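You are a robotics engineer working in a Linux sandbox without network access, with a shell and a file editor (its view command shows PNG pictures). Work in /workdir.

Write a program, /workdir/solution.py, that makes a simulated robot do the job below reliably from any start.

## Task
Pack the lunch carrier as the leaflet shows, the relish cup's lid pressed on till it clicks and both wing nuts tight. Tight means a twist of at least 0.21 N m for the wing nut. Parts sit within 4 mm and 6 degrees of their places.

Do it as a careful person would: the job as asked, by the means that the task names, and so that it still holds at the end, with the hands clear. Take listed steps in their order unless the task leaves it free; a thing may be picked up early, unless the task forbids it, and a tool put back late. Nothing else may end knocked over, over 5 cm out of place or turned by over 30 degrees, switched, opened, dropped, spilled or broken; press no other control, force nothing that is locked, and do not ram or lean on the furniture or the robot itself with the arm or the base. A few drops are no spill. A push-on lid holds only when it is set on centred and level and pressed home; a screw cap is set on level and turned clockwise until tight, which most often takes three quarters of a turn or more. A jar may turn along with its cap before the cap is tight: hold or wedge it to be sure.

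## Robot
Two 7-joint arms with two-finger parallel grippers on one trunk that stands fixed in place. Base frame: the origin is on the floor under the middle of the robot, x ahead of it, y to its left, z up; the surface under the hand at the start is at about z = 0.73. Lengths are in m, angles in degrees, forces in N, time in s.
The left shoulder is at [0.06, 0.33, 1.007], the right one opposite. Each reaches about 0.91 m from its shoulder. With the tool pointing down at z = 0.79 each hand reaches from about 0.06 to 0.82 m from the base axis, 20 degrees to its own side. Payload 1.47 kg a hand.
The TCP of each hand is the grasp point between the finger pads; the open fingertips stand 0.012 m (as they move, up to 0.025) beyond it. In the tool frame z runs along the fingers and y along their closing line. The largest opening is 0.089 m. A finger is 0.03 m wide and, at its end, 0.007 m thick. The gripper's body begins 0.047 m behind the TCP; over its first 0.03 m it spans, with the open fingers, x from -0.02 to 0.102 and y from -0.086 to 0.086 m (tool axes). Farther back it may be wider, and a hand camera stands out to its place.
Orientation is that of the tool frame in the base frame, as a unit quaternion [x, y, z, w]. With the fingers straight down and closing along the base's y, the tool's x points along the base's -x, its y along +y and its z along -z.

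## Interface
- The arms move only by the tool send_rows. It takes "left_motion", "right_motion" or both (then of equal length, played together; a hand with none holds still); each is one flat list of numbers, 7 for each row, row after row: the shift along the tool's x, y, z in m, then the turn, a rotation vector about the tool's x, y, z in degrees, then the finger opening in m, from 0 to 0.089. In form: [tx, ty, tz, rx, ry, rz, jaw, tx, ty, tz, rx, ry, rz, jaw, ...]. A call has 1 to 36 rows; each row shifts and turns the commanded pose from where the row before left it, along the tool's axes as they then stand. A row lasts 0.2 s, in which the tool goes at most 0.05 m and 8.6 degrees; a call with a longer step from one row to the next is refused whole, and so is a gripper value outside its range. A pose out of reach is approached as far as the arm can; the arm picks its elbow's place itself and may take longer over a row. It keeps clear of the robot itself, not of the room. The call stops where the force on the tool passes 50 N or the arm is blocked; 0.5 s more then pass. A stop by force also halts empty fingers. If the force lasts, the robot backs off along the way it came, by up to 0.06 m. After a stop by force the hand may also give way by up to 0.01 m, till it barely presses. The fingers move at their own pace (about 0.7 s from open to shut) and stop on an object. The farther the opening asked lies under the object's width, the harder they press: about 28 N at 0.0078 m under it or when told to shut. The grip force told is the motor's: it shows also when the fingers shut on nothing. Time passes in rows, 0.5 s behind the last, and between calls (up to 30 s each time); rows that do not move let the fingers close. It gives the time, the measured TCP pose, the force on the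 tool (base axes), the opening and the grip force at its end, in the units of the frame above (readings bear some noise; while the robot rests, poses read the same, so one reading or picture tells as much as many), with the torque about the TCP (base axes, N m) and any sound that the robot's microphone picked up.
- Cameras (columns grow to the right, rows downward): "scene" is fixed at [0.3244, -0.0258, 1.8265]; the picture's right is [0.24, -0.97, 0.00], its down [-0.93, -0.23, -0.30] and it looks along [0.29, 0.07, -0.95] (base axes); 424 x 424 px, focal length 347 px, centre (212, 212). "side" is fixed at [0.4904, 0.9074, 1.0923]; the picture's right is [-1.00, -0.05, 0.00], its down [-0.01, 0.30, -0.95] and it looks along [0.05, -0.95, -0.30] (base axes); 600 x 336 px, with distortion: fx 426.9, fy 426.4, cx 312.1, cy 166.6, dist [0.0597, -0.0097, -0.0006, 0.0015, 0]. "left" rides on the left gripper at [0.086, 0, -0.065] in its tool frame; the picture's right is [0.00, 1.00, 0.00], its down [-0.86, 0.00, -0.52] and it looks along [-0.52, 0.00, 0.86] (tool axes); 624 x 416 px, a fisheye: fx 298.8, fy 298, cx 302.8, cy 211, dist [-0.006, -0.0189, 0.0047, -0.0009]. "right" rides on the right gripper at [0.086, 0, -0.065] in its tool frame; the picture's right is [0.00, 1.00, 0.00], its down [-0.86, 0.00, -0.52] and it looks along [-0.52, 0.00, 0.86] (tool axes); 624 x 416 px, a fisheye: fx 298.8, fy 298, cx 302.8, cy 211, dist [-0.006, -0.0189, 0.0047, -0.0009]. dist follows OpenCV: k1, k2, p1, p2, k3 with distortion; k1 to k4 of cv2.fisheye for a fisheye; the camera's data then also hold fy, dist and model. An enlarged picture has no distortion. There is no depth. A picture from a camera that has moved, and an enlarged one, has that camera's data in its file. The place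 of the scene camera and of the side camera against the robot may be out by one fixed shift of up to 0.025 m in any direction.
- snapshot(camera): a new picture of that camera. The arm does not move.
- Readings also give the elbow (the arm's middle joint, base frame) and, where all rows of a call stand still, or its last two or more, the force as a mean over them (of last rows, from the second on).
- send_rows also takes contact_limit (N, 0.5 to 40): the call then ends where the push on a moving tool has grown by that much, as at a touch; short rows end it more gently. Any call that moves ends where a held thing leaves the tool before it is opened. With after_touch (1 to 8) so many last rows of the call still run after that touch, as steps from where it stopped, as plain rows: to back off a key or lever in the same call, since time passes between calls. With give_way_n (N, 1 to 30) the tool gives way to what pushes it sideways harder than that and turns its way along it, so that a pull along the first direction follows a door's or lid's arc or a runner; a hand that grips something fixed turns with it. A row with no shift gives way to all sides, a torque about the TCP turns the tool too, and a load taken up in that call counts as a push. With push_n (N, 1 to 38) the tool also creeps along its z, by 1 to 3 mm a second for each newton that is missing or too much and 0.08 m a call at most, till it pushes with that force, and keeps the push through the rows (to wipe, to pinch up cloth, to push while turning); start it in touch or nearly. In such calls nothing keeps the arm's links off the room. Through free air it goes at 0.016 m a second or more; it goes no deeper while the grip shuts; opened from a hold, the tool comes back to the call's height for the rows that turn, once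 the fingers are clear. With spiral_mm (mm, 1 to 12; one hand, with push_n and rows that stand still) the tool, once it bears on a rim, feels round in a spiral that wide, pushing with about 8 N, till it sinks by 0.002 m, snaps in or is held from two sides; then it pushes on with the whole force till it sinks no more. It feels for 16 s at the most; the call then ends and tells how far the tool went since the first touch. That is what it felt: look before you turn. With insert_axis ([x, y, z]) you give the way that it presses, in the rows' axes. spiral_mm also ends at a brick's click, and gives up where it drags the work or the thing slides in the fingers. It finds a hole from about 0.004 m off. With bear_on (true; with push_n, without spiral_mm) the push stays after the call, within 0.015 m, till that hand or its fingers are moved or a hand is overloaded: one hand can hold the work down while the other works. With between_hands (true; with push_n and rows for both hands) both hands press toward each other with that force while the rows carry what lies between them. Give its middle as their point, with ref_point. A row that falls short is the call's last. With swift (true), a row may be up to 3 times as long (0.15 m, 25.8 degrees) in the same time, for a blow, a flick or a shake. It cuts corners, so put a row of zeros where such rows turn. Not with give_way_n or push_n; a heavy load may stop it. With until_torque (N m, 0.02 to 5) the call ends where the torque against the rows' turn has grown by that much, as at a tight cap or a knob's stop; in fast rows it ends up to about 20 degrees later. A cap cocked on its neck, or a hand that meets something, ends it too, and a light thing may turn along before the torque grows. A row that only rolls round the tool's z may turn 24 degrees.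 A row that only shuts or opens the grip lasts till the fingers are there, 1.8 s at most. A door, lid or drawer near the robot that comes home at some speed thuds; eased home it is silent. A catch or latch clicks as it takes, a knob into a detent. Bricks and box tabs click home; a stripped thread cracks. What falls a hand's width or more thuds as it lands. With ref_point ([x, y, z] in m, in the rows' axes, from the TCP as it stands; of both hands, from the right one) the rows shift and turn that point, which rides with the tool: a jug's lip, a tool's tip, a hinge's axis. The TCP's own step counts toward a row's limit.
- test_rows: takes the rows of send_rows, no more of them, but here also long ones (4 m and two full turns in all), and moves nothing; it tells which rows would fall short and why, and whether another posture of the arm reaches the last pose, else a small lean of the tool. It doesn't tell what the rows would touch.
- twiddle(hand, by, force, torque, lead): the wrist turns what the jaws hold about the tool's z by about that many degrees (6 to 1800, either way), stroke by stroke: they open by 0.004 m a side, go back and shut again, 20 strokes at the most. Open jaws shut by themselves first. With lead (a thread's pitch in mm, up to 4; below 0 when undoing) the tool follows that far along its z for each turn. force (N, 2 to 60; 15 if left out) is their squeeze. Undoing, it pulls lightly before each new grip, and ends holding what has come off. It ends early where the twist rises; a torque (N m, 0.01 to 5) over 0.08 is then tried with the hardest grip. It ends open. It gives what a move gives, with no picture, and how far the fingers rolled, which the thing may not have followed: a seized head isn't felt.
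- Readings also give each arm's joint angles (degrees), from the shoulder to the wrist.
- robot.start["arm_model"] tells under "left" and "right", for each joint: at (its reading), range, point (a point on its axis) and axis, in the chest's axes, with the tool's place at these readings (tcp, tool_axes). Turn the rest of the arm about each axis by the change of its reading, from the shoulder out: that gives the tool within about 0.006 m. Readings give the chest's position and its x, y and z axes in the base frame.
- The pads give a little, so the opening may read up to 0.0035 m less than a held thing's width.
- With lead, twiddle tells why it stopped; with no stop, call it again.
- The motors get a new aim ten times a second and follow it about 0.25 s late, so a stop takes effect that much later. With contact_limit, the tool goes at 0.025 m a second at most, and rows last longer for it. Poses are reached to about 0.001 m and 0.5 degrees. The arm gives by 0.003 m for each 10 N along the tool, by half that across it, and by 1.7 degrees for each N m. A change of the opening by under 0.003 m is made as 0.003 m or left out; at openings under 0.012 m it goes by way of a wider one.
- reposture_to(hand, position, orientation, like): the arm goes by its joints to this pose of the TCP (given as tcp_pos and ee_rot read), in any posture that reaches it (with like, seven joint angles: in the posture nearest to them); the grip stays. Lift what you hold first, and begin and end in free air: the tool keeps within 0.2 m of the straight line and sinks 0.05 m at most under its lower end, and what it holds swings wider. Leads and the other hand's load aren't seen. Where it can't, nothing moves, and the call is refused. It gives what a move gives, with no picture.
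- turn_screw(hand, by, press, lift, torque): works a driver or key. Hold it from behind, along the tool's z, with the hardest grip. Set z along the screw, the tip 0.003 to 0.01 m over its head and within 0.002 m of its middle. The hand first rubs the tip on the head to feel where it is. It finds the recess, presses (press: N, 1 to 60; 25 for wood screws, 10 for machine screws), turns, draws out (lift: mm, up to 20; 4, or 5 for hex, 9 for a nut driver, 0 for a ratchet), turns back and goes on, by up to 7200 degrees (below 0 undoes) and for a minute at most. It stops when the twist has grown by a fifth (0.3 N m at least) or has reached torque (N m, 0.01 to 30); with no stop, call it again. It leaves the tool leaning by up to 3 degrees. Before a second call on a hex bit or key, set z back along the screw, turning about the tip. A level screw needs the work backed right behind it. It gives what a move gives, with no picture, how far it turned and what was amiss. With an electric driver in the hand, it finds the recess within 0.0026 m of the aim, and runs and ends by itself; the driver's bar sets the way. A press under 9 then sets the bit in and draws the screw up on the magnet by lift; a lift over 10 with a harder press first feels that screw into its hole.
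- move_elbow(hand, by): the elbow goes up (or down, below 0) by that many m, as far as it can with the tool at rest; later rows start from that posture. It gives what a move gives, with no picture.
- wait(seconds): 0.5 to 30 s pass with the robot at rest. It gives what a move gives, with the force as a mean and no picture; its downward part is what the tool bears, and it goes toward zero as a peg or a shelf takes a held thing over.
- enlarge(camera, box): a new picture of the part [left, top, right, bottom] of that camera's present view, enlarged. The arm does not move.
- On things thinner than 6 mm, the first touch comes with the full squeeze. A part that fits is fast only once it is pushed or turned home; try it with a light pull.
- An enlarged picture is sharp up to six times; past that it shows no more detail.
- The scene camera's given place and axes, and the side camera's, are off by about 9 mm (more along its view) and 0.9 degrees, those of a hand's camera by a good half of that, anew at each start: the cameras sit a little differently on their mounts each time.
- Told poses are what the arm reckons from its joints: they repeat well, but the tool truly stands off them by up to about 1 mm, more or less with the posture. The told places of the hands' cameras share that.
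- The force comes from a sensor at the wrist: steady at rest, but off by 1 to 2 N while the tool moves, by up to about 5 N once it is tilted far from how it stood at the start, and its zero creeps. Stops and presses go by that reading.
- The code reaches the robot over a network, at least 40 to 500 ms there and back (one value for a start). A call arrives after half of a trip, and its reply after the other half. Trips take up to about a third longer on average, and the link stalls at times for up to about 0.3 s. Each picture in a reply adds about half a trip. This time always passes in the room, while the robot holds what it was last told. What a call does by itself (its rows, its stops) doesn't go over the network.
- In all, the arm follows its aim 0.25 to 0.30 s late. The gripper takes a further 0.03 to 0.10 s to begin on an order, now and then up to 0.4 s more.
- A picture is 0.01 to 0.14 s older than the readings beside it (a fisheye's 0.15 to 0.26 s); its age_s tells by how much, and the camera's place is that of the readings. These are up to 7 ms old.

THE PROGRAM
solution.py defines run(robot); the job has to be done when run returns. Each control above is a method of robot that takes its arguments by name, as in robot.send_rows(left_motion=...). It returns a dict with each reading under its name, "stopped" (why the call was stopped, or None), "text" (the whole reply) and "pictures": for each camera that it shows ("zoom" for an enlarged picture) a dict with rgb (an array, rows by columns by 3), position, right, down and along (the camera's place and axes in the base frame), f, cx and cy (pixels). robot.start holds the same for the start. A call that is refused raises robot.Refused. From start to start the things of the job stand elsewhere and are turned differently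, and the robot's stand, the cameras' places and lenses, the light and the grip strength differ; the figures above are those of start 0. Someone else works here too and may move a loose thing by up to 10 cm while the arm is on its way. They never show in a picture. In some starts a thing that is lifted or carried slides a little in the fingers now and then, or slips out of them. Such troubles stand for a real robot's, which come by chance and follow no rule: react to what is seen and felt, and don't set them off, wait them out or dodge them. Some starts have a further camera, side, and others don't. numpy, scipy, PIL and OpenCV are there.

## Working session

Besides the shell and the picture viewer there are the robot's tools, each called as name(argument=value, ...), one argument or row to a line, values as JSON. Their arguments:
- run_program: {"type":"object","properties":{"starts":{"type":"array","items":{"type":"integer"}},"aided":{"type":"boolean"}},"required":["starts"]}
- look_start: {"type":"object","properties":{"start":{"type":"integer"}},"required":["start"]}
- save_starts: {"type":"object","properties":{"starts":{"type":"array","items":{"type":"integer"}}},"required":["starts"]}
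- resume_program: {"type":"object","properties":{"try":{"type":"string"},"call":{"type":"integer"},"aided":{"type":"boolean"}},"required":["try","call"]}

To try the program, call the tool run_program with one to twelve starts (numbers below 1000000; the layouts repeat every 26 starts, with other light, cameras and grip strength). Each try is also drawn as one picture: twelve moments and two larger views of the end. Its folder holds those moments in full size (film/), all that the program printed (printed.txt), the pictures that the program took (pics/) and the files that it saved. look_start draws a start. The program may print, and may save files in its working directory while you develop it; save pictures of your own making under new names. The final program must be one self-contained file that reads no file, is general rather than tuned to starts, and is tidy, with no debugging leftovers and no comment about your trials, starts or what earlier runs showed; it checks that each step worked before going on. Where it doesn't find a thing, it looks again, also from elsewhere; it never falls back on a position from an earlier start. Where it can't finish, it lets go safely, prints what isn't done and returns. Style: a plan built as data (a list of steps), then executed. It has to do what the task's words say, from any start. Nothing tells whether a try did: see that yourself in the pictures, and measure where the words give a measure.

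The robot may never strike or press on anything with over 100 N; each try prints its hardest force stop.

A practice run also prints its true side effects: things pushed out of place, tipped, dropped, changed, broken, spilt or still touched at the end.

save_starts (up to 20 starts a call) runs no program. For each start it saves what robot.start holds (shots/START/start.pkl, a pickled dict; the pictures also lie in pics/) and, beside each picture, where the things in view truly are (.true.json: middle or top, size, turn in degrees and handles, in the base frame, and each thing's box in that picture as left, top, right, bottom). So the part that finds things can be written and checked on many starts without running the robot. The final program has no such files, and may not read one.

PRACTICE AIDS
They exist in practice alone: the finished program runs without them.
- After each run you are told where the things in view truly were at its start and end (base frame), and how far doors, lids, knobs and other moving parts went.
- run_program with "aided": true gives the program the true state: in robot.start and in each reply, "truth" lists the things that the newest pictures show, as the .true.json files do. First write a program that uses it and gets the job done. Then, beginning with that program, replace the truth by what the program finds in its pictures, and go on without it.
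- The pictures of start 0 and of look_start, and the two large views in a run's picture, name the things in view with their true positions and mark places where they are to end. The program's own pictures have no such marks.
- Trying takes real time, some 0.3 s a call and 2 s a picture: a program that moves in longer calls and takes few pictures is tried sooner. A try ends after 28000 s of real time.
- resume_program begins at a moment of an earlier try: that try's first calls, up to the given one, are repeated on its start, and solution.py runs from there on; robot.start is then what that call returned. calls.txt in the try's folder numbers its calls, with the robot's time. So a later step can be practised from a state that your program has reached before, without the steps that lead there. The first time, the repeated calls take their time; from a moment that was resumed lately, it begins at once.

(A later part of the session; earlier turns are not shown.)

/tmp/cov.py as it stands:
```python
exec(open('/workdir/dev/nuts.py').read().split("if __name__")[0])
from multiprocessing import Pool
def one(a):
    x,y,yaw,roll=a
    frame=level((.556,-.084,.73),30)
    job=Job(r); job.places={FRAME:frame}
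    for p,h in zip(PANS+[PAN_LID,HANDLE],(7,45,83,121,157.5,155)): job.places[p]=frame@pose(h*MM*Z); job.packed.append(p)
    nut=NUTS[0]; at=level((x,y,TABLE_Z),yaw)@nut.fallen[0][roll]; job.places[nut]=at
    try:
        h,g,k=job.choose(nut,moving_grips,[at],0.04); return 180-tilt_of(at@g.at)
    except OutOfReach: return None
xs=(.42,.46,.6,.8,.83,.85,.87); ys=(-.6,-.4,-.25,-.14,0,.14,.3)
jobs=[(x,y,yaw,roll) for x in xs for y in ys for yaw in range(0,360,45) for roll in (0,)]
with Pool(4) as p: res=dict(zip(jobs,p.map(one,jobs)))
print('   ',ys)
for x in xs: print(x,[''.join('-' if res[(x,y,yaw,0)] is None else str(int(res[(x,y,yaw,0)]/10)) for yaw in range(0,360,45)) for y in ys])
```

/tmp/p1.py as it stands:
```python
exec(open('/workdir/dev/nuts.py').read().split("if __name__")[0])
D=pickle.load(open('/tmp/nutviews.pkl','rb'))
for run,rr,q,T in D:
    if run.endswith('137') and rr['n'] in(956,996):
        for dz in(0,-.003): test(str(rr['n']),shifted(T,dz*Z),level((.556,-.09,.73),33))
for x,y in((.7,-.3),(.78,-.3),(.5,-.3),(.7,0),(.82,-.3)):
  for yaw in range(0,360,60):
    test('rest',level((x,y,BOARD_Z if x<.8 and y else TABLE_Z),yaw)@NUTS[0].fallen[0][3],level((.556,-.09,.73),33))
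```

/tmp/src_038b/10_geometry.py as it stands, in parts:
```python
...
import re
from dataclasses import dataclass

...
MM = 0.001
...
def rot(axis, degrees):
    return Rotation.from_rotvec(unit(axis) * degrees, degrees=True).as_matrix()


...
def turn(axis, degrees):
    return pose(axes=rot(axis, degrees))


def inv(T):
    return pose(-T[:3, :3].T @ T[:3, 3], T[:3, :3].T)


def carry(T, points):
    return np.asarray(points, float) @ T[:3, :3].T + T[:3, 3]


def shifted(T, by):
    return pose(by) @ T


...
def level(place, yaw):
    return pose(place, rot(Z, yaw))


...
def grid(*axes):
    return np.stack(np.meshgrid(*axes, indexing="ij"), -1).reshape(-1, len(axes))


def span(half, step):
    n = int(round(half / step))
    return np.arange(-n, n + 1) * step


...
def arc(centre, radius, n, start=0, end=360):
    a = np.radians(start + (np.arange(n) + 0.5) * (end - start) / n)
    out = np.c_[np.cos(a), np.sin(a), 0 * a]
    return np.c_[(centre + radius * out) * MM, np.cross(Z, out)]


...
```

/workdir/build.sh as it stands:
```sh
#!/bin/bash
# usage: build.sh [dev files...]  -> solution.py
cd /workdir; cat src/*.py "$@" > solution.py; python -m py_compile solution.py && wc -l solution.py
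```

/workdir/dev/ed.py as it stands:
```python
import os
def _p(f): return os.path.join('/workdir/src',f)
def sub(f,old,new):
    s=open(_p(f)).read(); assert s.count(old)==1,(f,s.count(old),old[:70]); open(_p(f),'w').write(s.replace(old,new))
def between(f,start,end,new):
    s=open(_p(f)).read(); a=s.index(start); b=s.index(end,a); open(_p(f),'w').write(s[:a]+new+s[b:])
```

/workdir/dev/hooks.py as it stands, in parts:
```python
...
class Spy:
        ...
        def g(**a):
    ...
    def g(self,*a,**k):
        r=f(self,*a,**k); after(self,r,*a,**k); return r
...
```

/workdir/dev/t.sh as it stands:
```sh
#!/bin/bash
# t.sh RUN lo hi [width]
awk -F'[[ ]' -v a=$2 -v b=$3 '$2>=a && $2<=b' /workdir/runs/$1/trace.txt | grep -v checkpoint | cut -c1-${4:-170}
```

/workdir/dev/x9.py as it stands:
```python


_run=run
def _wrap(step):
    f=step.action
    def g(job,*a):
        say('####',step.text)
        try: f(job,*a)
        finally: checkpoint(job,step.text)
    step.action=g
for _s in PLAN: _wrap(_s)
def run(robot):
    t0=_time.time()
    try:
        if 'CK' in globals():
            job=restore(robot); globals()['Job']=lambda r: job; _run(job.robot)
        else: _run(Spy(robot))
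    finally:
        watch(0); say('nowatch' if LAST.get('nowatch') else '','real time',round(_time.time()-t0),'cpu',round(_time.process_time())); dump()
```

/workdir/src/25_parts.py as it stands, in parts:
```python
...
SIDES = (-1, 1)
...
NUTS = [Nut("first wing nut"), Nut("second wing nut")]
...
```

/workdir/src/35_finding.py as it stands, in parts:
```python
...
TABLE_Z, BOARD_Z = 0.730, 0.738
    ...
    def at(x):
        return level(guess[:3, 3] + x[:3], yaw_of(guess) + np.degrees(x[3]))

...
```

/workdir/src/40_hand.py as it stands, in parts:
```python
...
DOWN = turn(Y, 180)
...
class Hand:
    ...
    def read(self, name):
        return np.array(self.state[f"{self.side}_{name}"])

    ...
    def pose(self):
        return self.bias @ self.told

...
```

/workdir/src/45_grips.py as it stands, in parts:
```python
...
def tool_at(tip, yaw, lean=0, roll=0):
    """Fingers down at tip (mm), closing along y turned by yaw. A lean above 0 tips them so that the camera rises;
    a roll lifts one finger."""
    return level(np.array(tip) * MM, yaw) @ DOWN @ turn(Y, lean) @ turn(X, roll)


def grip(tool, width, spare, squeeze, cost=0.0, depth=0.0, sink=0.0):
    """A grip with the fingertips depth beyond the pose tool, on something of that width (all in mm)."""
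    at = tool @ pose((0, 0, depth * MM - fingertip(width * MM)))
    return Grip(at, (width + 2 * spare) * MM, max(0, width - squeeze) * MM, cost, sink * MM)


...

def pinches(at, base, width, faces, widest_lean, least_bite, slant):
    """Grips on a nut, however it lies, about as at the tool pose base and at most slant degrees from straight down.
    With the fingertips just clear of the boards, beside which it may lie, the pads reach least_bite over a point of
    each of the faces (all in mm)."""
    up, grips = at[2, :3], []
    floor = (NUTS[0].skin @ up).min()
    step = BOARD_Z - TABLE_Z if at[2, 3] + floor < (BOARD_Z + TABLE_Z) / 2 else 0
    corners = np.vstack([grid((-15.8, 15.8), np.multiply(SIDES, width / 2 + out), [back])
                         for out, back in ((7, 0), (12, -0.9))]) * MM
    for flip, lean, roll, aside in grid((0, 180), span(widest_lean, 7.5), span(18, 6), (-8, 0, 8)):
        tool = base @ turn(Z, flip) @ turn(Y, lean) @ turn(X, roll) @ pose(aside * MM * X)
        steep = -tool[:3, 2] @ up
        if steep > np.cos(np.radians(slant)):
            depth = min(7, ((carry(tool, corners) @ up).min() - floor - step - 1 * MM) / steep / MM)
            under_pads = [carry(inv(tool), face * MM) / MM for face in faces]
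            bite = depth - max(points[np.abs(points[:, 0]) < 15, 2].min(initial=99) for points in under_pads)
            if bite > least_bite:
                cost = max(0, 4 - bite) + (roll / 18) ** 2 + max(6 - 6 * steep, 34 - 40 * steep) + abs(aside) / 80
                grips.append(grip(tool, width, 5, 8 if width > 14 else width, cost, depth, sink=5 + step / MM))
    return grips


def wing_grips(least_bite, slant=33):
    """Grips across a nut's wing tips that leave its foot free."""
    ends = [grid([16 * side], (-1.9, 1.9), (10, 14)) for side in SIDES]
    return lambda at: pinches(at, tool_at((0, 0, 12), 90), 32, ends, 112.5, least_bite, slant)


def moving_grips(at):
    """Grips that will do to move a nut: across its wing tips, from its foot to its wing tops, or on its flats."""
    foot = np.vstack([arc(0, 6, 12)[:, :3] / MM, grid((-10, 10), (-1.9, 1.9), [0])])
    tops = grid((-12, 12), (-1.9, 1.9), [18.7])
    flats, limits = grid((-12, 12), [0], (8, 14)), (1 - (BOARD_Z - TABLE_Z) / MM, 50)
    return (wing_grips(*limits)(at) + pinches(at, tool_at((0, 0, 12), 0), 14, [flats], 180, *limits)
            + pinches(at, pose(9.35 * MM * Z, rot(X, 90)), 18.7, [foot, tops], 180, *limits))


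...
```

```bash
cd /workdir; python - <<'E'
exec(open('/workdir/dev/ed.py').read())
between('45_grips.py',"def pinches(","\n\ndef wing_grips",'''def pinches(at, base, width, faces, widest_lean, least_bite, slant):
    """Grips on a nut, however it lies, about as at the tool pose base and at most slant degrees from straight down.
    The pads reach over a point of each of the faces; by least_bite even if the fingers stay on a board's edge
    beside the nut (all in mm)."""
    up, grips = at[2, :3], []
    floor = (NUTS[0].skin @ up).min()
    step = (BOARD_Z - TABLE_Z) / MM if at[2, 3] + floor < (BOARD_Z + TABLE_Z) / 2 else 0
    corners = np.vstack([grid((-15.8, 15.8), np.multiply(SIDES, width / 2 + out), [back])
                         for out, back in ((7, 0), (12, -0.9))]) * MM
    for flip, lean, roll, aside in grid((0, 180), span(widest_lean, 7.5), span(18, 6), (-8, 0, 8)):
        tool = base @ turn(Z, flip) @ turn(Y, lean) @ turn(X, roll) @ pose(aside * MM * X)
        steep = -tool[:3, 2] @ up
        if steep > np.cos(np.radians(slant)):
            room = ((carry(tool, corners) @ up).min() - floor) / MM - 1
            depth = min(7, room / steep)
            lift = max(0, step - room + depth * steep)
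            under_pads = [carry(inv(tool), face * MM) / MM for face in faces]
            bite = depth - max(points[np.abs(points[:, 0]) < 15, 2].min(initial=99) for points in under_pads)
            if bite > 0.5 and bite - lift > least_bite:
                cost = max(0, 4 - bite + lift) + (roll / 18) ** 2 + max(6 - 6 * steep, 34 - 40 * steep)
                grips.append(grip(shifted(tool, lift * MM * up), width, 5, 8 if width > 14 else width,
                                  cost + abs(aside) / 80, depth, sink=5 + lift))
    return grips
''')
sub('45_grips.py',"(8, 14)), (1 - (BOARD_Z - TABLE_Z) / MM, 50)","(8, 14)), (-np.inf, 50)")
E
python /tmp/p1.py | grep -v direct; sed -i 's/for roll in (0,)\]/for roll in (0,3)]/; s/^for x in xs: print.*/for roll in (0,3):\n  for x in xs: print(x,["".join("-" if res[(x,y,yaw,roll)] is None else str(int(res[(x,y,yaw,roll)]\/10)) for yaw in range(0,360,45)) for y in ys])/; s/xs=(.42,.46,.6,.8,.83,.85,.87)/xs=(.8,.83,.85)/' /tmp/cov.py; python /tmp/cov.py
```

```text
956 [ 845.37 -144.44  741.76] y-153.52 t112.9 roll -1 low 732.1 | !!!!! none 0.4s
956 [ 845.37 -144.44  738.76] y-153.52 t112.9 roll -1 low 729.1 | !!!!! none 0.4s
996 [ 845.69 -143.06  743.61] y-154.90 t117.0 roll 1 low 733.4 | !!!!! none 0.3s
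996 [ 845.69 -143.06  740.61] y-154.90 t117.0 roll 1 low 730.4 | !!!!! none 0.3s
rest [ 780.  -290.5  748.2] y0.00 t116.0 roll 0 low 738.2 | MOVE right open 42 lean 7 cost 2.6 sink 5 tool [ 777.58 -294.71  766.43] y90.00 t173.1 0.9s
rest [ 771.77 -295.25  748.2 ] y60.00 t116.0 roll 0 low 738.2 | !!!!! none 0.4s
rest [ 771.77 -304.75  748.2 ] y120.00 t116.0 roll 0 low 738.2 | !!!!! none 0.4s
rest [ 780.  -309.5  748.2] y180.00 t116.0 roll 0 low 738.2 | MOVE right open 42 lean 7 cost 2.6 sink 5 tool [ 777.58 -305.29  766.43] y90.00 t173.1 0.9s
rest [ 508.23 -295.25  748.2 ] y-60.00 t116.0 roll 0 low 738.2 | MOVE right open 42 lean 7 cost 2.6 sink 5 tool [ 505.79 -299.45  766.43] y30.00 t173.1 1.0s
rest [700.    9.5 740.2] y0.00 t116.0 roll 0 low 730.2 | MOVE right open 42 lean 4 cost 6.7 sink 13 tool [700.    -2.58 764.16] y90.00 t176.5 0.5s
rest [691.77   4.75 740.2 ] y60.00 t116.0 roll 0 low 730.2 | MOVE right open 42 lean 7 cost 11.5 sink 13 tool [708.04  -7.56 766.43] y150.00 t173.1 0.5s
rest [691.77  -4.75 740.2 ] y120.00 t116.0 roll 0 low 730.2 | MOVE left open 42 lean 7 cost 10.6 sink 13 tool [694.21  -0.55 766.43] y30.00 t173.1 0.4s
rest [700.   -9.5 740.2] y180.00 t116.0 roll 0 low 730.2 | MOVE left open 42 lean 4 cost 6.7 sink 13 tool [700.     2.58 764.16] y-90.00 t176.5 0.5s
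rest [708.23  -4.75 740.2 ] y-120.00 t116.0 roll 0 low 730.2 | MOVE left open 42 lean 11 cost 7.6 sink 13 tool [702.09  -1.21 765.82] y-30.00 t169.0 0.5s
rest [708.23   4.75 740.2 ] y-60.00 t116.0 roll 0 low 730.2 | MOVE right open 42 lean 4 cost 6.7 sink 13 tool [697.76  -1.29 764.16] y30.00 t176.5 0.5s
rest [ 820.  -290.5  740.2] y0.00 t116.0 roll 0 low 730.2 | MOVE right open 29 lean 16 cost 12.7 sink 13 tool [ 813.66 -302.12  768.86] y-6.70 t164.0 0.4s
rest [ 811.77 -295.25  740.2 ] y60.00 t116.0 roll 0 low 730.2 | !!!!! none 0.4s
rest [ 811.77 -304.75  740.2 ] y120.00 t116.0 roll 0 low 730.2 | !!!!! none 0.4s
rest [ 820.  -309.5  740.2] y180.00 t116.0 roll 0 low 730.2 | MOVE right open 29 lean 16 cost 12.7 sink 13 tool [ 813.66 -297.88  768.86] y6.70 t164.0 0.4s
rest [ 828.23 -304.75  740.2 ] y-120.00 t116.0 roll 0 low 730.2 | MOVE right open 42 lean 19 cost 8.9 sink 13 tool [ 819.22 -299.55  767.02] y150.00 t161.5 0.4s
rest [ 828.23 -295.25  740.2 ] y-60.00 t116.0 roll 0 low 730.2 | MOVE right open 42 lean 19 cost 8.9 sink 13 tool [ 819.22 -300.45  767.02] y-150.00 t161.5 0.4s
    (-0.6, -0.4, -0.25, -0.14, 0, 0.14, 0.3)
0.8 ['24122232', '12111111', '11111112', '22112113', '22423242', '23111112', '12011102']
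0.83 ['23-33-33', '23121112', '22111113', '231-2213', '43-----4', '23122213', '23121112']
0.85 ['34--3--4', '23132213', '231-2214', '33--22-3', '--------', '33-32--3', '23132213']
0.8 ['-----22-', '1---1111', '1---1111', '1---1111', '-----333', '1---1111', '1---0111']
0.83 ['-----33-', '1---1212', '1----212', '------22', '--------', '-----22-', '1---1212']
0.85 ['-----4--', '-----324', '-----423', '------23', '--------', '-----32-', '-----323']
```

```bash
cd /workdir; python - <<'E'
exec(open('/workdir/dev/ed.py').read())
between('45_grips.py',"def wing_grips","\n\nCUP_GRIPS",'''ACROSS_WINGS = tool_at((0, 0, 12), 90), 32, [grid([16 * side], (-1.9, 1.9), (10, 14)) for side in SIDES]


def wing_grips(least_bite):
    """Grips across a nut's wing tips that leave its foot free."""
    return lambda at: pinches(at, *ACROSS_WINGS, 112.5, least_bite, 33)


def moving_grips(at):
    """Grips that will do to move a nut: across its wing tips, on its flats, or from its foot to its wing tops."""
    foot = np.vstack([arc(0, 6, 12)[:, :3] / MM, grid((-10, 10), (-1.9, 1.9), [0])])
    tops, flats = grid((-12, 12), (-1.9, 1.9), [18.7]), grid((-12, 12), [0], (8, 14))
    ways = ACROSS_WINGS, (tool_at((0, 0, 12), 0), 14, [flats]), (pose(9.35 * MM * Z, rot(X, 90)), 18.7, [foot, tops])
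    return [g for way in ways for g in pinches(at, *way, 180, -np.inf, 50)]
''')
E
python /tmp/p1.py | grep -v direct; python /tmp/cov.py
```

```text
956 [ 845.37 -144.44  741.76] y-153.52 t112.9 roll -1 low 732.1 | !!!!! none 0.4s
956 [ 845.37 -144.44  738.76] y-153.52 t112.9 roll -1 low 729.1 | !!!!! none 0.4s
996 [ 845.69 -143.06  743.61] y-154.90 t117.0 roll 1 low 733.4 | !!!!! none 0.4s
996 [ 845.69 -143.06  740.61] y-154.90 t117.0 roll 1 low 730.4 | !!!!! none 0.4s
rest [ 780.  -290.5  748.2] y0.00 t116.0 roll 0 low 738.2 | MOVE right open 42 lean 7 cost 2.5 sink 5 tool [ 777.57 -307.65  766.55] y90.00 t172.8 1.0s
rest [ 771.77 -295.25  748.2 ] y60.00 t116.0 roll 0 low 738.2 | MOVE right open 42 lean 19 cost 0.4 sink 5 tool [ 781.24 -300.72  767.08] y150.00 t161.0 0.5s
rest [ 771.77 -304.75  748.2 ] y120.00 t116.0 roll 0 low 738.2 | MOVE right open 42 lean 19 cost 0.4 sink 5 tool [ 781.24 -299.28  767.08] y-150.00 t161.0 0.5s
rest [ 780.  -309.5  748.2] y180.00 t116.0 roll 0 low 738.2 | MOVE right open 42 lean 7 cost 2.5 sink 5 tool [ 777.57 -292.35  766.55] y-90.00 t172.8 1.0s
rest [ 508.23 -295.25  748.2 ] y-60.00 t116.0 roll 0 low 738.2 | MOVE right open 42 lean 19 cost 0.4 sink 5 tool [ 498.76 -300.72  767.08] y30.00 t161.0 1.0s
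rest [700.    9.5 740.2] y0.00 t116.0 roll 0 low 730.2 | MOVE left open 42 lean 11 cost 7.3 sink 13 tool [700.    -4.78 765.91] y-90.00 t168.5 0.6s
rest [691.77   4.75 740.2 ] y60.00 t116.0 roll 0 low 730.2 | MOVE left open 42 lean 11 cost 7.3 sink 13 tool [704.14  -2.39 765.91] y-30.00 t168.5 0.6s
rest [691.77  -4.75 740.2 ] y120.00 t116.0 roll 0 low 730.2 | MOVE right open 42 lean 4 cost 6.7 sink 13 tool [699.82  -0.1  764.29] y30.00 t176.0 0.6s
rest [700.   -9.5 740.2] y180.00 t116.0 roll 0 low 730.2 | MOVE left open 42 lean 4 cost 6.7 sink 13 tool [700.     2.58 764.16] y-90.00 t176.5 0.6s
rest [708.23  -4.75 740.2 ] y-120.00 t116.0 roll 0 low 730.2 | MOVE left open 42 lean 11 cost 7.6 sink 13 tool [702.09  -1.21 765.82] y-30.00 t169.0 0.6s
rest [708.23   4.75 740.2 ] y-60.00 t116.0 roll 0 low 730.2 | MOVE right open 42 lean 4 cost 6.7 sink 13 tool [697.76  -1.29 764.16] y30.00 t176.5 0.6s
rest [ 820.  -290.5  740.2] y0.00 t116.0 roll 0 low 730.2 | MOVE right open 29 lean 16 cost 12.7 sink 13 tool [ 813.66 -302.12  768.86] y-6.70 t164.0 0.4s
rest [ 811.77 -295.25  740.2 ] y60.00 t116.0 roll 0 low 730.2 | MOVE right open 42 lean 19 cost 8.4 sink 13 tool [ 821.24 -300.72  767.08] y150.00 t161.0 0.5s
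rest [ 811.77 -304.75  740.2 ] y120.00 t116.0 roll 0 low 730.2 | MOVE right open 42 lean 19 cost 8.4 sink 13 tool [ 821.24 -299.28  767.08] y-150.00 t161.0 0.5s
rest [ 820.  -309.5  740.2] y180.00 t116.0 roll 0 low 730.2 | MOVE right open 29 lean 16 cost 12.7 sink 13 tool [ 813.66 -297.88  768.86] y6.70 t164.0 0.4s
rest [ 828.23 -304.75  740.2 ] y-120.00 t116.0 roll 0 low 730.2 | MOVE right open 42 lean 19 cost 8.9 sink 13 tool [ 819.22 -299.55  767.02] y150.00 t161.5 0.5s
rest [ 828.23 -295.25  740.2 ] y-60.00 t116.0 roll 0 low 730.2 | MOVE right open 42 lean 19 cost 8.9 sink 13 tool [ 819.22 -300.45  767.02] y-150.00 t161.5 0.5s
    (-0.6, -0.4, -0.25, -0.14, 0, 0.14, 0.3)
0.8 ['24122232', '12111111', '11111112', '22112113', '22423242', '23111112', '12011102']
0.83 ['23-33-33', '23121112', '22111113', '231-2213', '43-----4', '23122213', '23121112']
0.85 ['34--3--4', '23132213', '231-2214', '33--22-3', '--------', '33-32--3', '23132213']
0.8 ['-22--22-', '11111111', '11111111', '13111111', '-333-333', '11131111', '01110111']
0.83 ['-33--33-', '12121212', '1212-212', '--22--22', '--------', '-22--22-', '12121212']
0.85 ['-4---4--', '-324-324', '-423-423', '--23--23', '--------', '-32--32-', '-323-323']
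```

```bash
cd /workdir; python - <<'E'
exec(open('/workdir/dev/ed.py').read())
between('45_grips.py',"def moving_grips","\n\nCUP_GRIPS",'''def moving_grips(at):
    """Grips that will do to move a nut: across its wing tips, on its flats, or from its foot to its wing tops.
    As a last resort the fingers close round its hub from any side, and the nut settles between them."""
    foot = np.vstack([arc(0, 6, 12)[:, :3] / MM, grid((-10, 10), (-1.9, 1.9), [0])])
    tops, flats, hub = grid((-12, 12), (-1.9, 1.9), [18.7]), grid((-12, 12), [0], (8, 14)), grid([0], [0], [6])
    ways = ACROSS_WINGS, (tool_at((0, 0, 12), 0), 14, [flats]), (pose(9.35 * MM * Z, rot(X, 90)), 18.7, [foot, tops])
    sides = [inv(at) @ level(carry(at, 9 * MM * Z), yaw) @ DOWN for yaw in range(0, 180, 20)]
    return ([g for way in ways for g in pinches(at, *way, 180, -np.inf, 50)]
            + [replace(g, cost=g.cost + 12) for T in sides for g in pinches(at, T, 34, [hub], 45, -np.inf, 50)])
''')
sub('45_grips.py','''                grips.append(grip(shifted(tool, lift * MM * up), width, 5, 8 if width > 14 else width,
                                  cost + abs(aside) / 80, depth, sink=5 + lift))
''','''                tool = shifted(tool, lift * MM * up)
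                grips.append(grip(tool, width, 5, width, cost + abs(aside) / 80, depth, sink=5 + lift))
''')
sub('10_geometry.py',"from dataclasses import dataclass","from dataclasses import dataclass, replace")
E
python /tmp/p1.py | grep -v direct | head -8; python /tmp/cov.py; sed -n 1,30p src/10_geometry.py; cat src/20_gripper.py
```

```text
956 [ 845.37 -144.44  741.76] y-153.52 t112.9 roll -1 low 732.1 | MOVE right open 44 lean 30 cost 22.1 sink 13 tool [ 838.45 -139.73  769.67] y-140.00 t150.0 1.4s
956 [ 845.37 -144.44  738.76] y-153.52 t112.9 roll -1 low 729.1 | MOVE right open 44 lean 30 cost 22.1 sink 13 tool [ 838.45 -139.73  766.67] y-140.00 t150.0 1.4s
996 [ 845.69 -143.06  743.61] y-154.90 t117.0 roll 1 low 733.4 | MOVE right open 44 lean 30 cost 21.9 sink 13 tool [ 838.95 -138.58  770.95] y-140.00 t150.0 1.4s
996 [ 845.69 -143.06  740.61] y-154.90 t117.0 roll 1 low 730.4 | MOVE right open 44 lean 30 cost 21.9 sink 13 tool [ 838.95 -138.58  767.95] y-140.00 t150.0 1.4s
rest [ 780.  -290.5  748.2] y0.00 t116.0 roll 0 low 738.2 | MOVE right open 42 lean 7 cost 2.5 sink 5 tool [ 777.57 -307.65  766.55] y90.00 t172.8 1.9s
rest [ 771.77 -295.25  748.2 ] y60.00 t116.0 roll 0 low 738.2 | MOVE right open 42 lean 19 cost 0.4 sink 5 tool [ 781.24 -300.72  767.08] y150.00 t161.0 1.4s
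rest [ 771.77 -304.75  748.2 ] y120.00 t116.0 roll 0 low 738.2 | MOVE right open 42 lean 19 cost 0.4 sink 5 tool [ 781.24 -299.28  767.08] y-150.00 t161.0 1.4s
rest [ 780.  -309.5  748.2] y180.00 t116.0 roll 0 low 738.2 | MOVE right open 42 lean 7 cost 2.5 sink 5 tool [ 777.57 -292.35  766.55] y-90.00 t172.8 1.9s
    (-0.6, -0.4, -0.25, -0.14, 0, 0.14, 0.3)
0.8 ['24122232', '12111111', '11111112', '22112113', '22423242', '23111112', '12011102']
0.83 ['23333333', '23121112', '22111113', '23132213', '43333--4', '23122213', '23121112']
0.85 ['34333--4', '23132213', '23132214', '33332233', '--------', '33232223', '23132213']
0.8 ['22233222', '11111111', '11111111', '13111111', '33333333', '11131111', '01110111']
0.83 ['23333332', '12121212', '12122212', '22223322', '33333---', '22223222', '12121212']
0.85 ['343334-3', '23242324', '24233423', '33233323', '--------', '23222322', '23232323']
import contextlib
import functools
import itertools
import re
from dataclasses import dataclass, replace

import cv2
import numpy as np
from scipy.spatial.transform import Rotation

MM = 0.001
X, Y, Z = np.eye(3)


# ---------------------------------------------------------------- geometry

def unit(v):
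    return np.asarray(v, float) / (np.linalg.norm(v, axis=-1, keepdims=True) + 1e-12)


def rot(axis, degrees):
    return Rotation.from_rotvec(unit(axis) * degrees, degrees=True).as_matrix()


def pose(place=(0, 0, 0), axes=np.eye(3)):
    T = np.eye(4)
    T[:3, :3], T[:3, 3] = axes, place
    return T




# ---------------------------------------------------------------- the gripper

WIDE_OPEN = 0.089
CAMERA_MOUNT = pose((0.0864, 0, -0.0644), rot(Y, -31.15) @ rot(Z, 90))


def fingertip(opening):
    """How far the fingertips stand beyond the TCP; the linkage draws them back as it opens."""
    return np.sqrt(0.055 ** 2 - (opening / 2 - 0.0089) ** 2) - 0.0305


def finger_solids(opening, margin=0.0):
    inner, tip, m = opening / 2 / MM, fingertip(opening) / MM, margin
    return [Box((-wide - m, wide + m), (side * (inner + near - m), side * (inner + far + m)), (back, tip - short + m))
            for side in (-1, 1)
            for wide, near, far, back, short in ((15.8, 0, 7, tip - 40, 0), (8, 0, 14, tip - 40, 10),
                                                 (17, 0, 23, -50, 37), (12, 0, 44, -85, 52))]


BODY_SOLIDS = [Box((-24, 24), (-53, 53), (-75, -46)), Box((-31, 31), (-53, 53), (-115, -75)),
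               Box((-42, 42), (-53, 53), (-200, -115)), Box((-59, -30), (-20, 20), (-125, -76))]
CAMERA_SOLIDS = [Box((70, 112), (-20, 20), (-100, -52)), Box((30, 80), (-12, 12), (-135, -80))]


def finger_outline(opening):
    """The edges of the fingers that the hand's own camera sees against the background."""
    tip, parts = fingertip(opening) / MM - 0.2, []
    for side in (-1, 1):
        def at(x, out, back):
            return x, side * (opening / 2 / MM + out), tip - back

        parts += [line(at(-14.6, 0.05, 3), at(-14.6, 0.05, 33), 16), line(at(15.8, 3, 1), at(15.8, 5.2, 1), 4),
                  line(at(15.8, 7.06, 3), at(15.8, 7.06, 10), 6), line(at(-11, 0.05, 0), at(11, 0.05, 0), 10),
                  line(at(7.6, 14.1, 16), at(7.6, 14.1, 35), 12), line(at(7.6, 11.5, 9.87), at(7.6, 13.5, 9.87), 4)]
    return np.vstack(parts)
```

```bash
cd /workdir; ./build.sh dev/hooks.py runs/038_start137/ck_766.txt dev/x9.py; awk 'length>120' src/*.py; sed -n '764,768p' runs/038_start137/calls.txt | cut -c1-200
```

```text
2168 solution.py
764 1146.3 s wait
765 1146.4 s snapshot
766 1146.9 s enlarge
767 1150.4 s send_rows
768 1151.1 s send_rows
```

resume_program(
  try="038_start137",
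  call=766,
)

```text
start 137: the program ran to its end; ended at 1714 s after 353 calls; force stops 0; side effects: none; picture: runs/039_start137/film.png
truly, at the start (base frame, m): carrier frame middle [0.555, -0.083, 0.83], turned 29.0 degrees; blue lunch pan middle [0.56, -0.44, 0.759], turned 0.0 degrees; yellow lunch pan middle [0.53, 0.352, 0.759], turned 13.0 degrees; green lunch pan middle [0.56, -0.29, 0.759], turned 0.0 degrees; red lunch pan middle [0.507, 0.136, 0.759], turned 5.0 degrees; relish cup middle [0.724, 0.154, 0.75], turned -93.0 degrees; lunch pan lid middle [0.728, 0.269, 0.751], turned -93.0 degrees; carrier handle middle [0.735, -0.31, 0.778], turned -90.0 degrees; relish cup lid middle [0.72, 0.072, 0.744], turned -93.0 degrees; wing nut middle [0.791, -0.397, 0.745], turned 76.0 degrees; wing nut middle [0.693, -0.382, 0.745], turned -127.0 degrees; parts board middle [0.621, 0.194, 0.734], turned -93.0 degrees; parts board middle [0.63, -0.365, 0.734], turned -90.0 degrees
truly, at the end (base frame, m): carrier frame middle [0.555, -0.088, 0.83], turned 32.0 degrees; blue lunch pan middle [0.556, -0.088, 0.758], turned 32.0 degrees; yellow lunch pan middle [0.554, -0.089, 0.796], turned 32.0 degrees; green lunch pan middle [0.554, -0.088, 0.834], turned 32.0 degrees; red lunch pan middle [0.555, -0.089, 0.872], turned 32.0 degrees; relish cup middle [0.555, -0.087, 0.872], turned -50.0 degrees; lunch pan lid middle [0.555, -0.088, 0.901], turned 11.0 degrees; carrier handle middle [0.554, -0.089, 0.925], turned -148.0 degrees; relish cup lid middle [0.555, -0.087, 0.881], turned -50.0 degrees; wing nut middle [0.617, -0.048, 0.931], turned 9.0 degrees; wing nut middle [0.492, -0.127, 0.929], turned -127.0 degrees; parts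 board middle [0.631, -0.363, 0.734], turned -90.0 degrees
truly, parts that move: second towel arm turns from 0 (shut) to 122 (open) degrees: 77 at the start, 77 to 77 on the way, 77 at the end; lowest towel arm turns from 0 (shut) to 122 (open) degrees: 42 at the start, 42 to 42 on the way, 42 at the end; third towel arm turns from 0 (shut) to 122 (open) degrees: 117 at the start, 117 to 117 on the way, 117 at the end
[786 1184s] Could not set the second wing nut on the other rod: the right arm was stopped: stopped in row 11 (right hand): the held thing left the tool; the commanded pose is now the measured one.
[1119 1714s] The carrier is packed and both wing nuts are tight.
```

```bash
cd /workdir; ls runs | tail -3; dev/t.sh 039_start137 766 1120 175 | grep -v "lined\|feel True tool" 
```

```text
038_start155
038_start156
039_start137
[766 0s] #### set the second wing nut on the other rod
[771 1151s] survey r (0.62, 0.29) second wing nut:0.77 known 11
[771 1151s] == second wing nut right grip [ 4.4 20.6 -2.5] y-33.4 t60.2 at [ 844.3 -145.6  745.1] y-154.7 t116.4
[776 1165s] sight second wing nut [ 842.2 -146.5  741.3] y-154.5 t116.7 q0.81
[776 1165s] == second wing nut right grip [ 4.7 27.6 -6. ] y-33.8 t60.2 at [ 842.2 -146.5  741.3] y-154.5 t116.7
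[780 1171s] sight second wing nut [ 842.6 -146.1  741.1] y-154.5 t116.6 q0.77
[783 1177s] feel False tool [ 836.  -142.7  763.7] y-140.2 t149.9 F [0.2 0.  0.4]
[784 1178s] closed r [ 836.8 -142.6  767.6] y-140.0 t149.6 lag [-2.6 -0.4 -3. ] F [ 0.4 -0.4  4.7] M [ 0.02  0.06 -0.02] jaw 9.1 28.0
[785 1180s] feel True load [ 841.7 -146.4  766.6] y-154.6 t116.6 F [ 0.4 -0.3  0.1]
[786 1184s] SOUND ['heard: thud'] []
[786 1184s] stop: stopped in row 11 (right hand): the held thing left the tool; the commanded pose is now the measured one
[786 1184s] >>> Could not set the second wing nut on the other rod: the right arm was stopped: stopped in row 11 (right hand): the held thing left the tool; the commanded pose
[786 1184s] #### look over the table and find the frame
[795 1198s] survey l (0.62, 0.29)  known 10
[801 1207s] survey r (0.62, 0.29)  known 10
[805 1211s] follow pan lid [558.4 -88.8 889.2] y104.9 t2.2 q0.62 frame [555.7 -90.  729.9] y33.5 t0.0
[806 1211s] follow handle [556.8 -89.5 885.6] y33.6 t1.3 q0.69 frame [555.4 -90.  729.9] y33.5 t0.0
[806 1211s] #### set the second wing nut on the other rod
[811 1218s] seek second wing nut z738 q0.78 [ 808.6 -159.   731.8] y43.5 t0.5
[811 1218s] survey r (0.62, 0.29) second wing nut:0.78 known 11
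[811 1218s] == second wing nut right grip [-4.5 -0.1 36.9] y180.0 t165.0 at [ 808.6 -159.   731.8] y43.5 t0.5
[815 1230s] sight second wing nut [ 805.8 -160.3  730.2] y43.8 t0.0 q0.79
[815 1230s] == second wing nut right grip [-4.5  0.  36.8] y180.0 t165.0 at [ 805.8 -160.3  730.2] y43.8 t0.0
[818 1235s] sight second wing nut [ 806.1 -159.9  730.3] y43.9 t0.2 q0.82
[821 1242s] feel False tool [ 803.5 -164.   758.9] y-136.1 t165.0 F [-0.1  0.   1.2]
[822 1243s] closed r [ 803.5 -164.   758.9] y-136.1 t165.0 lag [0. 0. 0.] F [0.2 0.1 0.8] M [-0.01  0.02 -0.04] jaw 14.1 27.9
[823 1245s] feel True load [ 805.9 -160.1  755.1] y43.8 t0.2 F [0.  0.  0.1]
[828 1254s] hold vs plan [-0.4 -0.1  8.6 -0.1  0.5 -0.1] q0.90 jaw 14.1 27.4
[830 1259s] feel False load [ 560.2 -288.9  738.8] y88.9 t0.2 F [-0.4  0.3  0.6]
[832 1261s] put down at [ 561.2 -290.3  739.1] y88.9 t0.2
[832 1261s] == second wing nut right grip [-0. -0. 29.] y-90.0 t180.0 at [ 560.2 -288.9  738.8] y88.9 t0.2
[837 1274s] sight second wing nut [ 561.1 -287.6  737.7] y89.0 t0.8 q0.84
[837 1274s] == second wing nut right grip [-0. -0. 29.] y-90.0 t180.0 at [ 561.1 -287.6  737.7] y89.0 t0.8
[841 1280s] sight second wing nut [ 560.7 -287.9  738. ] y89.0 t0.6 q0.85
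[844 1286s] feel False tool [ 561.  -288.8  762.6] y-1.1 t179.0 F [-0.2  0.3  1.2]
[845 1287s] closed r [ 561.3 -288.8  763.5] y-1.1 t179.0 lag [ 0.3 -0.  -0.9] F [1.  0.5 2.8] M [-0.1  -0.05 -0.05] jaw 31.5 28.2
[846 1289s] feel True load [ 560.1 -288.1  762.8] y89.0 t0.6 F [-0.1  0.3  0.4]
[849 1291s] hold vs plan [-0.1  0.4  3.8 -0.2  0.6  0. ] q0.83 jaw 31.5 28.1
[852 1300s] feel True load [587.5 -17.9 959.5] y123.5 t0.3 F [-0.3  0.3  0.4]
[853 1301s] feel True load [587.4 -18.3 949.8] y123.5 t0.3 F [-0.1  0.5  0.4]
[855 1302s] rod [617.8 -48.  929.5] was [617.1 -49.2 929.9] elev 51 q0.65
[856 1307s] feel True load [647.3 -78.2 959.7] y123.5 t0.3 F [-0.1  0.5  0.4]
[857 1308s] feel True load [647.1 -78.4 949.8] y123.5 t0.3 F [-0.5  0.5  0.8]
[859 1309s] rod [617.7 -47.3 930.1] was [617.1 -49.2 929.9] elev 47 q0.71
[859 1309s] frame [556.6 -88.4 730.5] y33.8 t0.0 miss 0.03
[862 1312s] hold vs plan [-0.1  0.5  3.7  0.1  0.6  0. ] q0.83 jaw 31.5 27.5
[868 1321s] feel False load [618.1 -47.  929.3] y124.0 t0.1 F [-0.2  0.6  0.5]
[871 1324s] hold vs plan [-0.1  0.5  3.6  0.   0.6 -0. ] q0.83 jaw 31.5 27.7
[879 1335s] feel False load [617.6 -46.9 925.8] y123.5 t0.5 F [-0.1  0.4  0.5]
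[884 1340s] sight second wing nut [617.9 -46.9 925.5] y123.3 t1.0 q0.90
[884 1340s] #### spin the second wing nut down
[889 1348s] sight second wing nut [617.3 -47.  925.4] y123.1 t0.8 q0.77
[890 1348s] sight second wing nut [617.3 -47.2 925.3] y123.3 t0.9 q0.77
[896 1359s] rolled 180 True r [617.7 -47.4 959.5] y-56.5 t179.8 lag [ 0.5 -0.2  0.4] F [ 0.1 -0.2  0.5] M [-0.08 -0.05 -0.01] jaw 4.2 25.7
[902 1366s] sight second wing nut [617.1 -46.7 924.9] y-56.5 t1.0 q0.78
[907 1376s] rolled 180 True r [617.6 -47.3 959.2] y-56.4 t179.8 lag [ 0.6 -0.1  0.3] F [0.3 0.7 0.6] M [-0.02 -0.02 -0.03] jaw 4.2 25.4
[913 1382s] sight second wing nut [617.1 -46.8 924.3] y123.5 t0.8 q0.77
[919 1393s] rolled 180 True r [617.5 -47.2 958.6] y-56.1 t179.9 lag [ 0.4 -0.1  0.3] F [0.  0.4 0.4] M [-0.04 -0.04 -0.03] jaw 4.2 26.3
[925 1400s] sight second wing nut [617.1 -47.  924. ] y-56.2 t0.8 q0.77
[931 1411s] rolled 180 True r [617.7 -47.4 958.5] y-56.0 t179.9 lag [ 0.6 -0.3  0. ] F [0.8 0.1 0.5] M [-0.08 -0.04 -0.03] jaw 4.2 26.0
[936 1417s] sight second wing nut [617.  -46.7 923.6] y123.9 t0.8 q0.77
[941 1427s] rolled 180 True r [617.5 -47.6 957.6] y-55.9 t179.8 lag [0.8 0.  0.6] F [-1.9 -1.2  0.5] M [-0.1   0.02 -0.02] jaw 4.2 25.7
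[947 1434s] sight second wing nut [617.1 -47.2 922.8] y-56.1 t1.0 q0.74
[952 1445s] rolled 180 True r [617.6 -47.7 957.3] y-56.1 t179.8 lag [0.7 0.  0. ] F [ 1.4 -0.1  3.5] M [-0.08  0.   -0.01] jaw 4.2 25.8
[958 1452s] sight second wing nut [617.1 -46.7 922.6] y123.9 t0.8 q0.78
[964 1465s] rolled 180 True r [617.4 -47.  957.8] y-55.7 t179.8 lag [ 0.3 -0.1 -0.6] F [ 0.4 -0.1  0.7] M [-0.04  0.01 -0.04] jaw 4.2 26.3
[970 1472s] sight second wing nut [617.2 -46.8 921.7] y-55.6 t0.9 q0.78
[976 1485s] rolled 180 True r [617.6 -47.1 956.4] y-55.1 t179.9 lag [ 0.4 -0.2 -0.1] F [0.2 0.5 0.4] M [-0.05  0.01  0.  ] jaw 4.2 25.8
[982 1492s] sight second wing nut [617.1 -46.9 921.1] y124.9 t0.9 q0.77
[987 1500s] stop: stopped in row 8 (right hand): the torque grew by the amount asked; the commanded pose is now the measured one
[987 1500s] rolled 180 False r [617.4 -46.5 956. ] y57.3 t179.8 lag [0. 0. 0.] F [0.2 0.6 1.5] M [-0.04 -0.05 -0.11] jaw 4.2 25.8
[993 1508s] follow pan lid [558.3 -88.4 888.6] y105.2 t1.7 q0.64 frame [555.6 -89.5 730.5] y33.8 t0.0
[994 1508s] follow handle [556.8 -89.1 884.9] y33.7 t0.8 q0.72 frame [555.4 -89.6 730.5] y33.6 t0.0
[994 1508s] #### tighten the first wing nut
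[994 1508s] pair right [ 493.7 -130.5  953.7] y97.1 t180.0 holder [563.6 -28.  918.9] y68.6 t112.0
[998 1519s] sight first wing nut [ 494.3 -128.8  918.8] y-87.4 t0.2 q0.80
[1003 1534s] feel False tool [563.  -28.8 918.5] y67.7 t111.9 F [3.1 1.8 1.7]
[1009 1538s] bearing l [562.7 -28.4 917.8] y65.0 t111.2 lag [-10.8   2.1  -3.3] F [ 4.6  0.9 16.5] M [-0.27  0.15 -0.3 ] jaw 0.0 22.3
[1010 1538s] sight first wing nut [ 494.1 -128.   919.6] y-87.5 t1.3 q0.78
[1018 1548s] rolled 4 True r [ 493.7 -127.8  953.9] y88.9 t179.8 lag [-0.2  0.1 -0.2] F [1.4 0.3 0.6] M [-0.09 -0.04  0.12] jaw 4.2 25.0
[1019 1549s] rolled 4 True r [ 493.6 -127.8  953.9] y85.1 t179.8 lag [-0.2 -0.  -0.2] F [1.4 0.5 0.5] M [-0.11 -0.03  0.15] jaw 4.6 26.1
[1020 1550s] rolled 4 True r [ 493.4 -127.6  954. ] y81.0 t179.8 lag [-0.1 -0.2 -0.3] F [1.2 0.3 0.4] M [-0.04 -0.07  0.23] jaw 4.6 25.5
[1021 1551s] rolled 4 True r [ 493.5 -127.6  954. ] y77.0 t179.8 lag [-0.1 -0.1 -0.3] F [1.1 0.5 0.4] M [-0.05 -0.04  0.25] jaw 4.6 25.6
[1022 1552s] rolled 4 True r [ 493.5 -127.6  954. ] y73.1 t179.9 lag [-0.1 -0.1 -0.3] F [0.7 0.3 0.5] M [-0.05 -0.07  0.29] jaw 4.6 25.7
[1023 1553s] rolled 4 True r [ 493.5 -127.5  954. ] y69.0 t179.9 lag [ 0.  -0.2 -0.3] F [0.8 0.6 0.6] M [-0.06 -0.05  0.32] jaw 4.6 26.2
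[1024 1554s] rolled 4 True r [ 493.6 -127.6  954. ] y65.4 t179.7 lag [-0.  -0.  -0.3] F [-1.4  1.3  0.5] M [ 0.01 -0.02  0.37] jaw 4.6 25.8
[1025 1555s] rolled 4 True r [ 493.6 -127.6  954. ] y61.6 t179.8 lag [-0.  -0.  -0.3] F [-1.5  1.6  0.5] M [-0.03 -0.02  0.41] jaw 4.9 26.7
[1034 1572s] follow pan lid [557.4 -87.6 888.7] y105.0 t1.4 q0.61 frame [554.8 -88.8 730.5] y33.6 t0.0
[1035 1572s] follow handle [556.3 -88.9 884.9] y32.9 t0.8 q0.71 frame [554.9 -89.4 730.5] y32.8 t0.0
[1035 1572s] #### tighten the second wing nut
[1035 1572s] pair left [617.1 -49.3 955.4] y56.3 t180.0 holder [ 567.  -148.2  918.9] y-97.2 t112.0
[1042 1590s] sight second wing nut [617.9 -46.8 920.2] y56.9 t1.2 q0.82
[1048 1606s] feel False tool [ 568.5 -148.2  920. ] y-97.5 t112.2 F [ 0.1 -0.7  2.2]
[1053 1610s] bearing r [ 568.1 -148.5  919.3] y-95.4 t111.3 lag [-8.9 -1.4 -2.9] F [-0.6 -0.5 17.3] M [0.07 0.01 0.03] jaw 0.0 22.2
[1054 1610s] sight second wing nut [617.9 -46.8 920. ] y56.9 t0.9 q0.82
[1059 1617s] rolled 4 True l [617.6 -46.5 954.6] y52.9 t179.7 lag [ 0.1 -0.4 -0. ] F [ 0.9  0.6 -0.1] M [-0.25 -0.15  0.09] jaw 4.2 26.4
[1060 1618s] rolled 4 True l [617.6 -46.5 954.6] y49.1 t179.7 lag [ 0.1 -0.4 -0. ] F [1.  1.1 0. ] M [-0.23 -0.13  0.13] jaw 4.2 25.8
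[1061 1619s] rolled 4 True l [617.6 -46.5 954.6] y45.1 t179.7 lag [ 0.  -0.4 -0. ] F [1.1 1.1 0.1] M [-0.26 -0.1   0.16] jaw 4.2 25.9
[1062 1620s] rolled 4 True l [617.7 -46.6 954.6] y41.0 t179.6 lag [ 0.  -0.3 -0. ] F [ 1.2  0.5 -0.1] M [-0.22 -0.1   0.18] jaw 4.6 25.7
[1063 1621s] rolled 4 True l [617.7 -46.6 954.6] y37.1 t179.8 lag [ 0.  -0.3 -0. ] F [ 0.9  0.7 -0.1] M [-0.22 -0.09  0.21] jaw 4.6 26.4
[1064 1622s] rolled 4 True l [617.7 -46.6 954.5] y33.3 t179.8 lag [-0.  -0.3  0.1] F [ 1.1  0.4 -0.2] M [-0.25 -0.07  0.2 ] jaw 4.6 25.6
[1065 1623s] rolled 4 True l [617.8 -46.7 954.5] y29.2 t179.7 lag [ 0.  -0.1  0.1] F [0.6 0.8 0. ] M [-0.26 -0.12  0.22] jaw 4.6 25.9
[1066 1624s] rolled 4 True l [617.8 -46.8 954.5] y25.2 t179.8 lag [-0.  -0.   0.1] F [ 1.   0.8 -0.1] M [-0.24 -0.11  0.28] jaw 4.6 25.9
[1067 1625s] rolled 4 True l [617.9 -46.9 954.5] y21.3 t179.9 lag [0.  0.1 0.1] F [ 1.3  0.5 -0.1] M [-0.22 -0.11  0.34] jaw 4.6 26.1
[1068 1626s] rolled 4 True l [617.9 -46.9 954.5] y17.5 t179.9 lag [0.  0.1 0.1] F [1.1 0.6 0. ] M [-0.27 -0.1   0.31] jaw 4.6 26.1
[1069 1627s] rolled 4 True l [617.9 -46.9 954.5] y13.5 t179.8 lag [0.  0.1 0.1] F [ 1.2  0.9 -0.1] M [-0.25 -0.15  0.43] jaw 4.6 26.4
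[1070 1628s] rolled 4 True l [617.9 -47.  954.5] y9.5 t179.9 lag [0.  0.2 0.1] F [ 1.3  0.7 -0.1] M [-0.27 -0.08  0.43] jaw 4.6 26.2
[1079 1644s] follow pan lid [557.3 -87.7 887.2] y104.2 t1.3 q0.62 frame [554.7 -88.8 730.5] y32.8 t0.0
[1080 1644s] follow handle [556.9 -88.8 884.8] y33.1 t1.0 q0.74 frame [555.4 -89.3 730.5] y33.0 t0.0
[1080 1644s] #### tighten the first wing nut
[1080 1644s] pair right [ 493.3 -129.6  954.2] y61.0 t180.0 holder [564.2 -27.7 918.9] y68.0 t112.0
[1087 1661s] sight first wing nut [ 493.6 -127.5  919.6] y-116.7 t1.1 q0.78
[1092 1675s] feel False tool [564.  -27.3 919.2] y67.8 t112.1 F [3.  2.4 2. ]
[1097 1679s] bearing l [564.2 -27.  918.6] y65.5 t111.5 lag [-8.9  1.4 -3.1] F [ 3.1  3.2 15.7] M [-0.19  0.14 -0.26] jaw 0.0 22.2
[1098 1679s] sight first wing nut [ 493.7 -127.3  919.6] y-117.0 t1.4 q0.77
[1105 1688s] rolled 4 True r [ 493.2 -127.3  954.3] y59.6 t179.9 lag [-0.6 -1.2 -0.2] F [1.  0.1 0.8] M [-0.05 -0.06  0.24] jaw 4.6 26.1
[1106 1689s] rolled 4 True r [ 492.6 -127.1  954.5] y55.6 t179.9 lag [-0.8 -1.8 -0.4] F [-1.5  1.1  0.6] M [0.01 0.02 0.41] jaw 4.6 25.7
[1107 1690s] rolled 4 True r [ 492.6 -127.2  954.5] y52.0 t179.9 lag [-1.  -1.7 -0.4] F [-2.1  1.7  0.5] M [0.   0.03 0.47] jaw 4.9 25.5
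[1116 1707s] follow pan lid [556.5 -88.2 888.5] y104.4 t1.8 q0.63 frame [553.9 -89.4 730.5] y33.0 t0.0
[1117 1707s] follow handle [556.  -89.3 884.9] y32.4 t0.7 q0.76 frame [554.5 -89.8 730.5] y32.3 t0.0
[1119 1714s] >>> The carrier is packed and both wing nuts are tight.
[1119 1714s]  real time 1161 cpu 45
```

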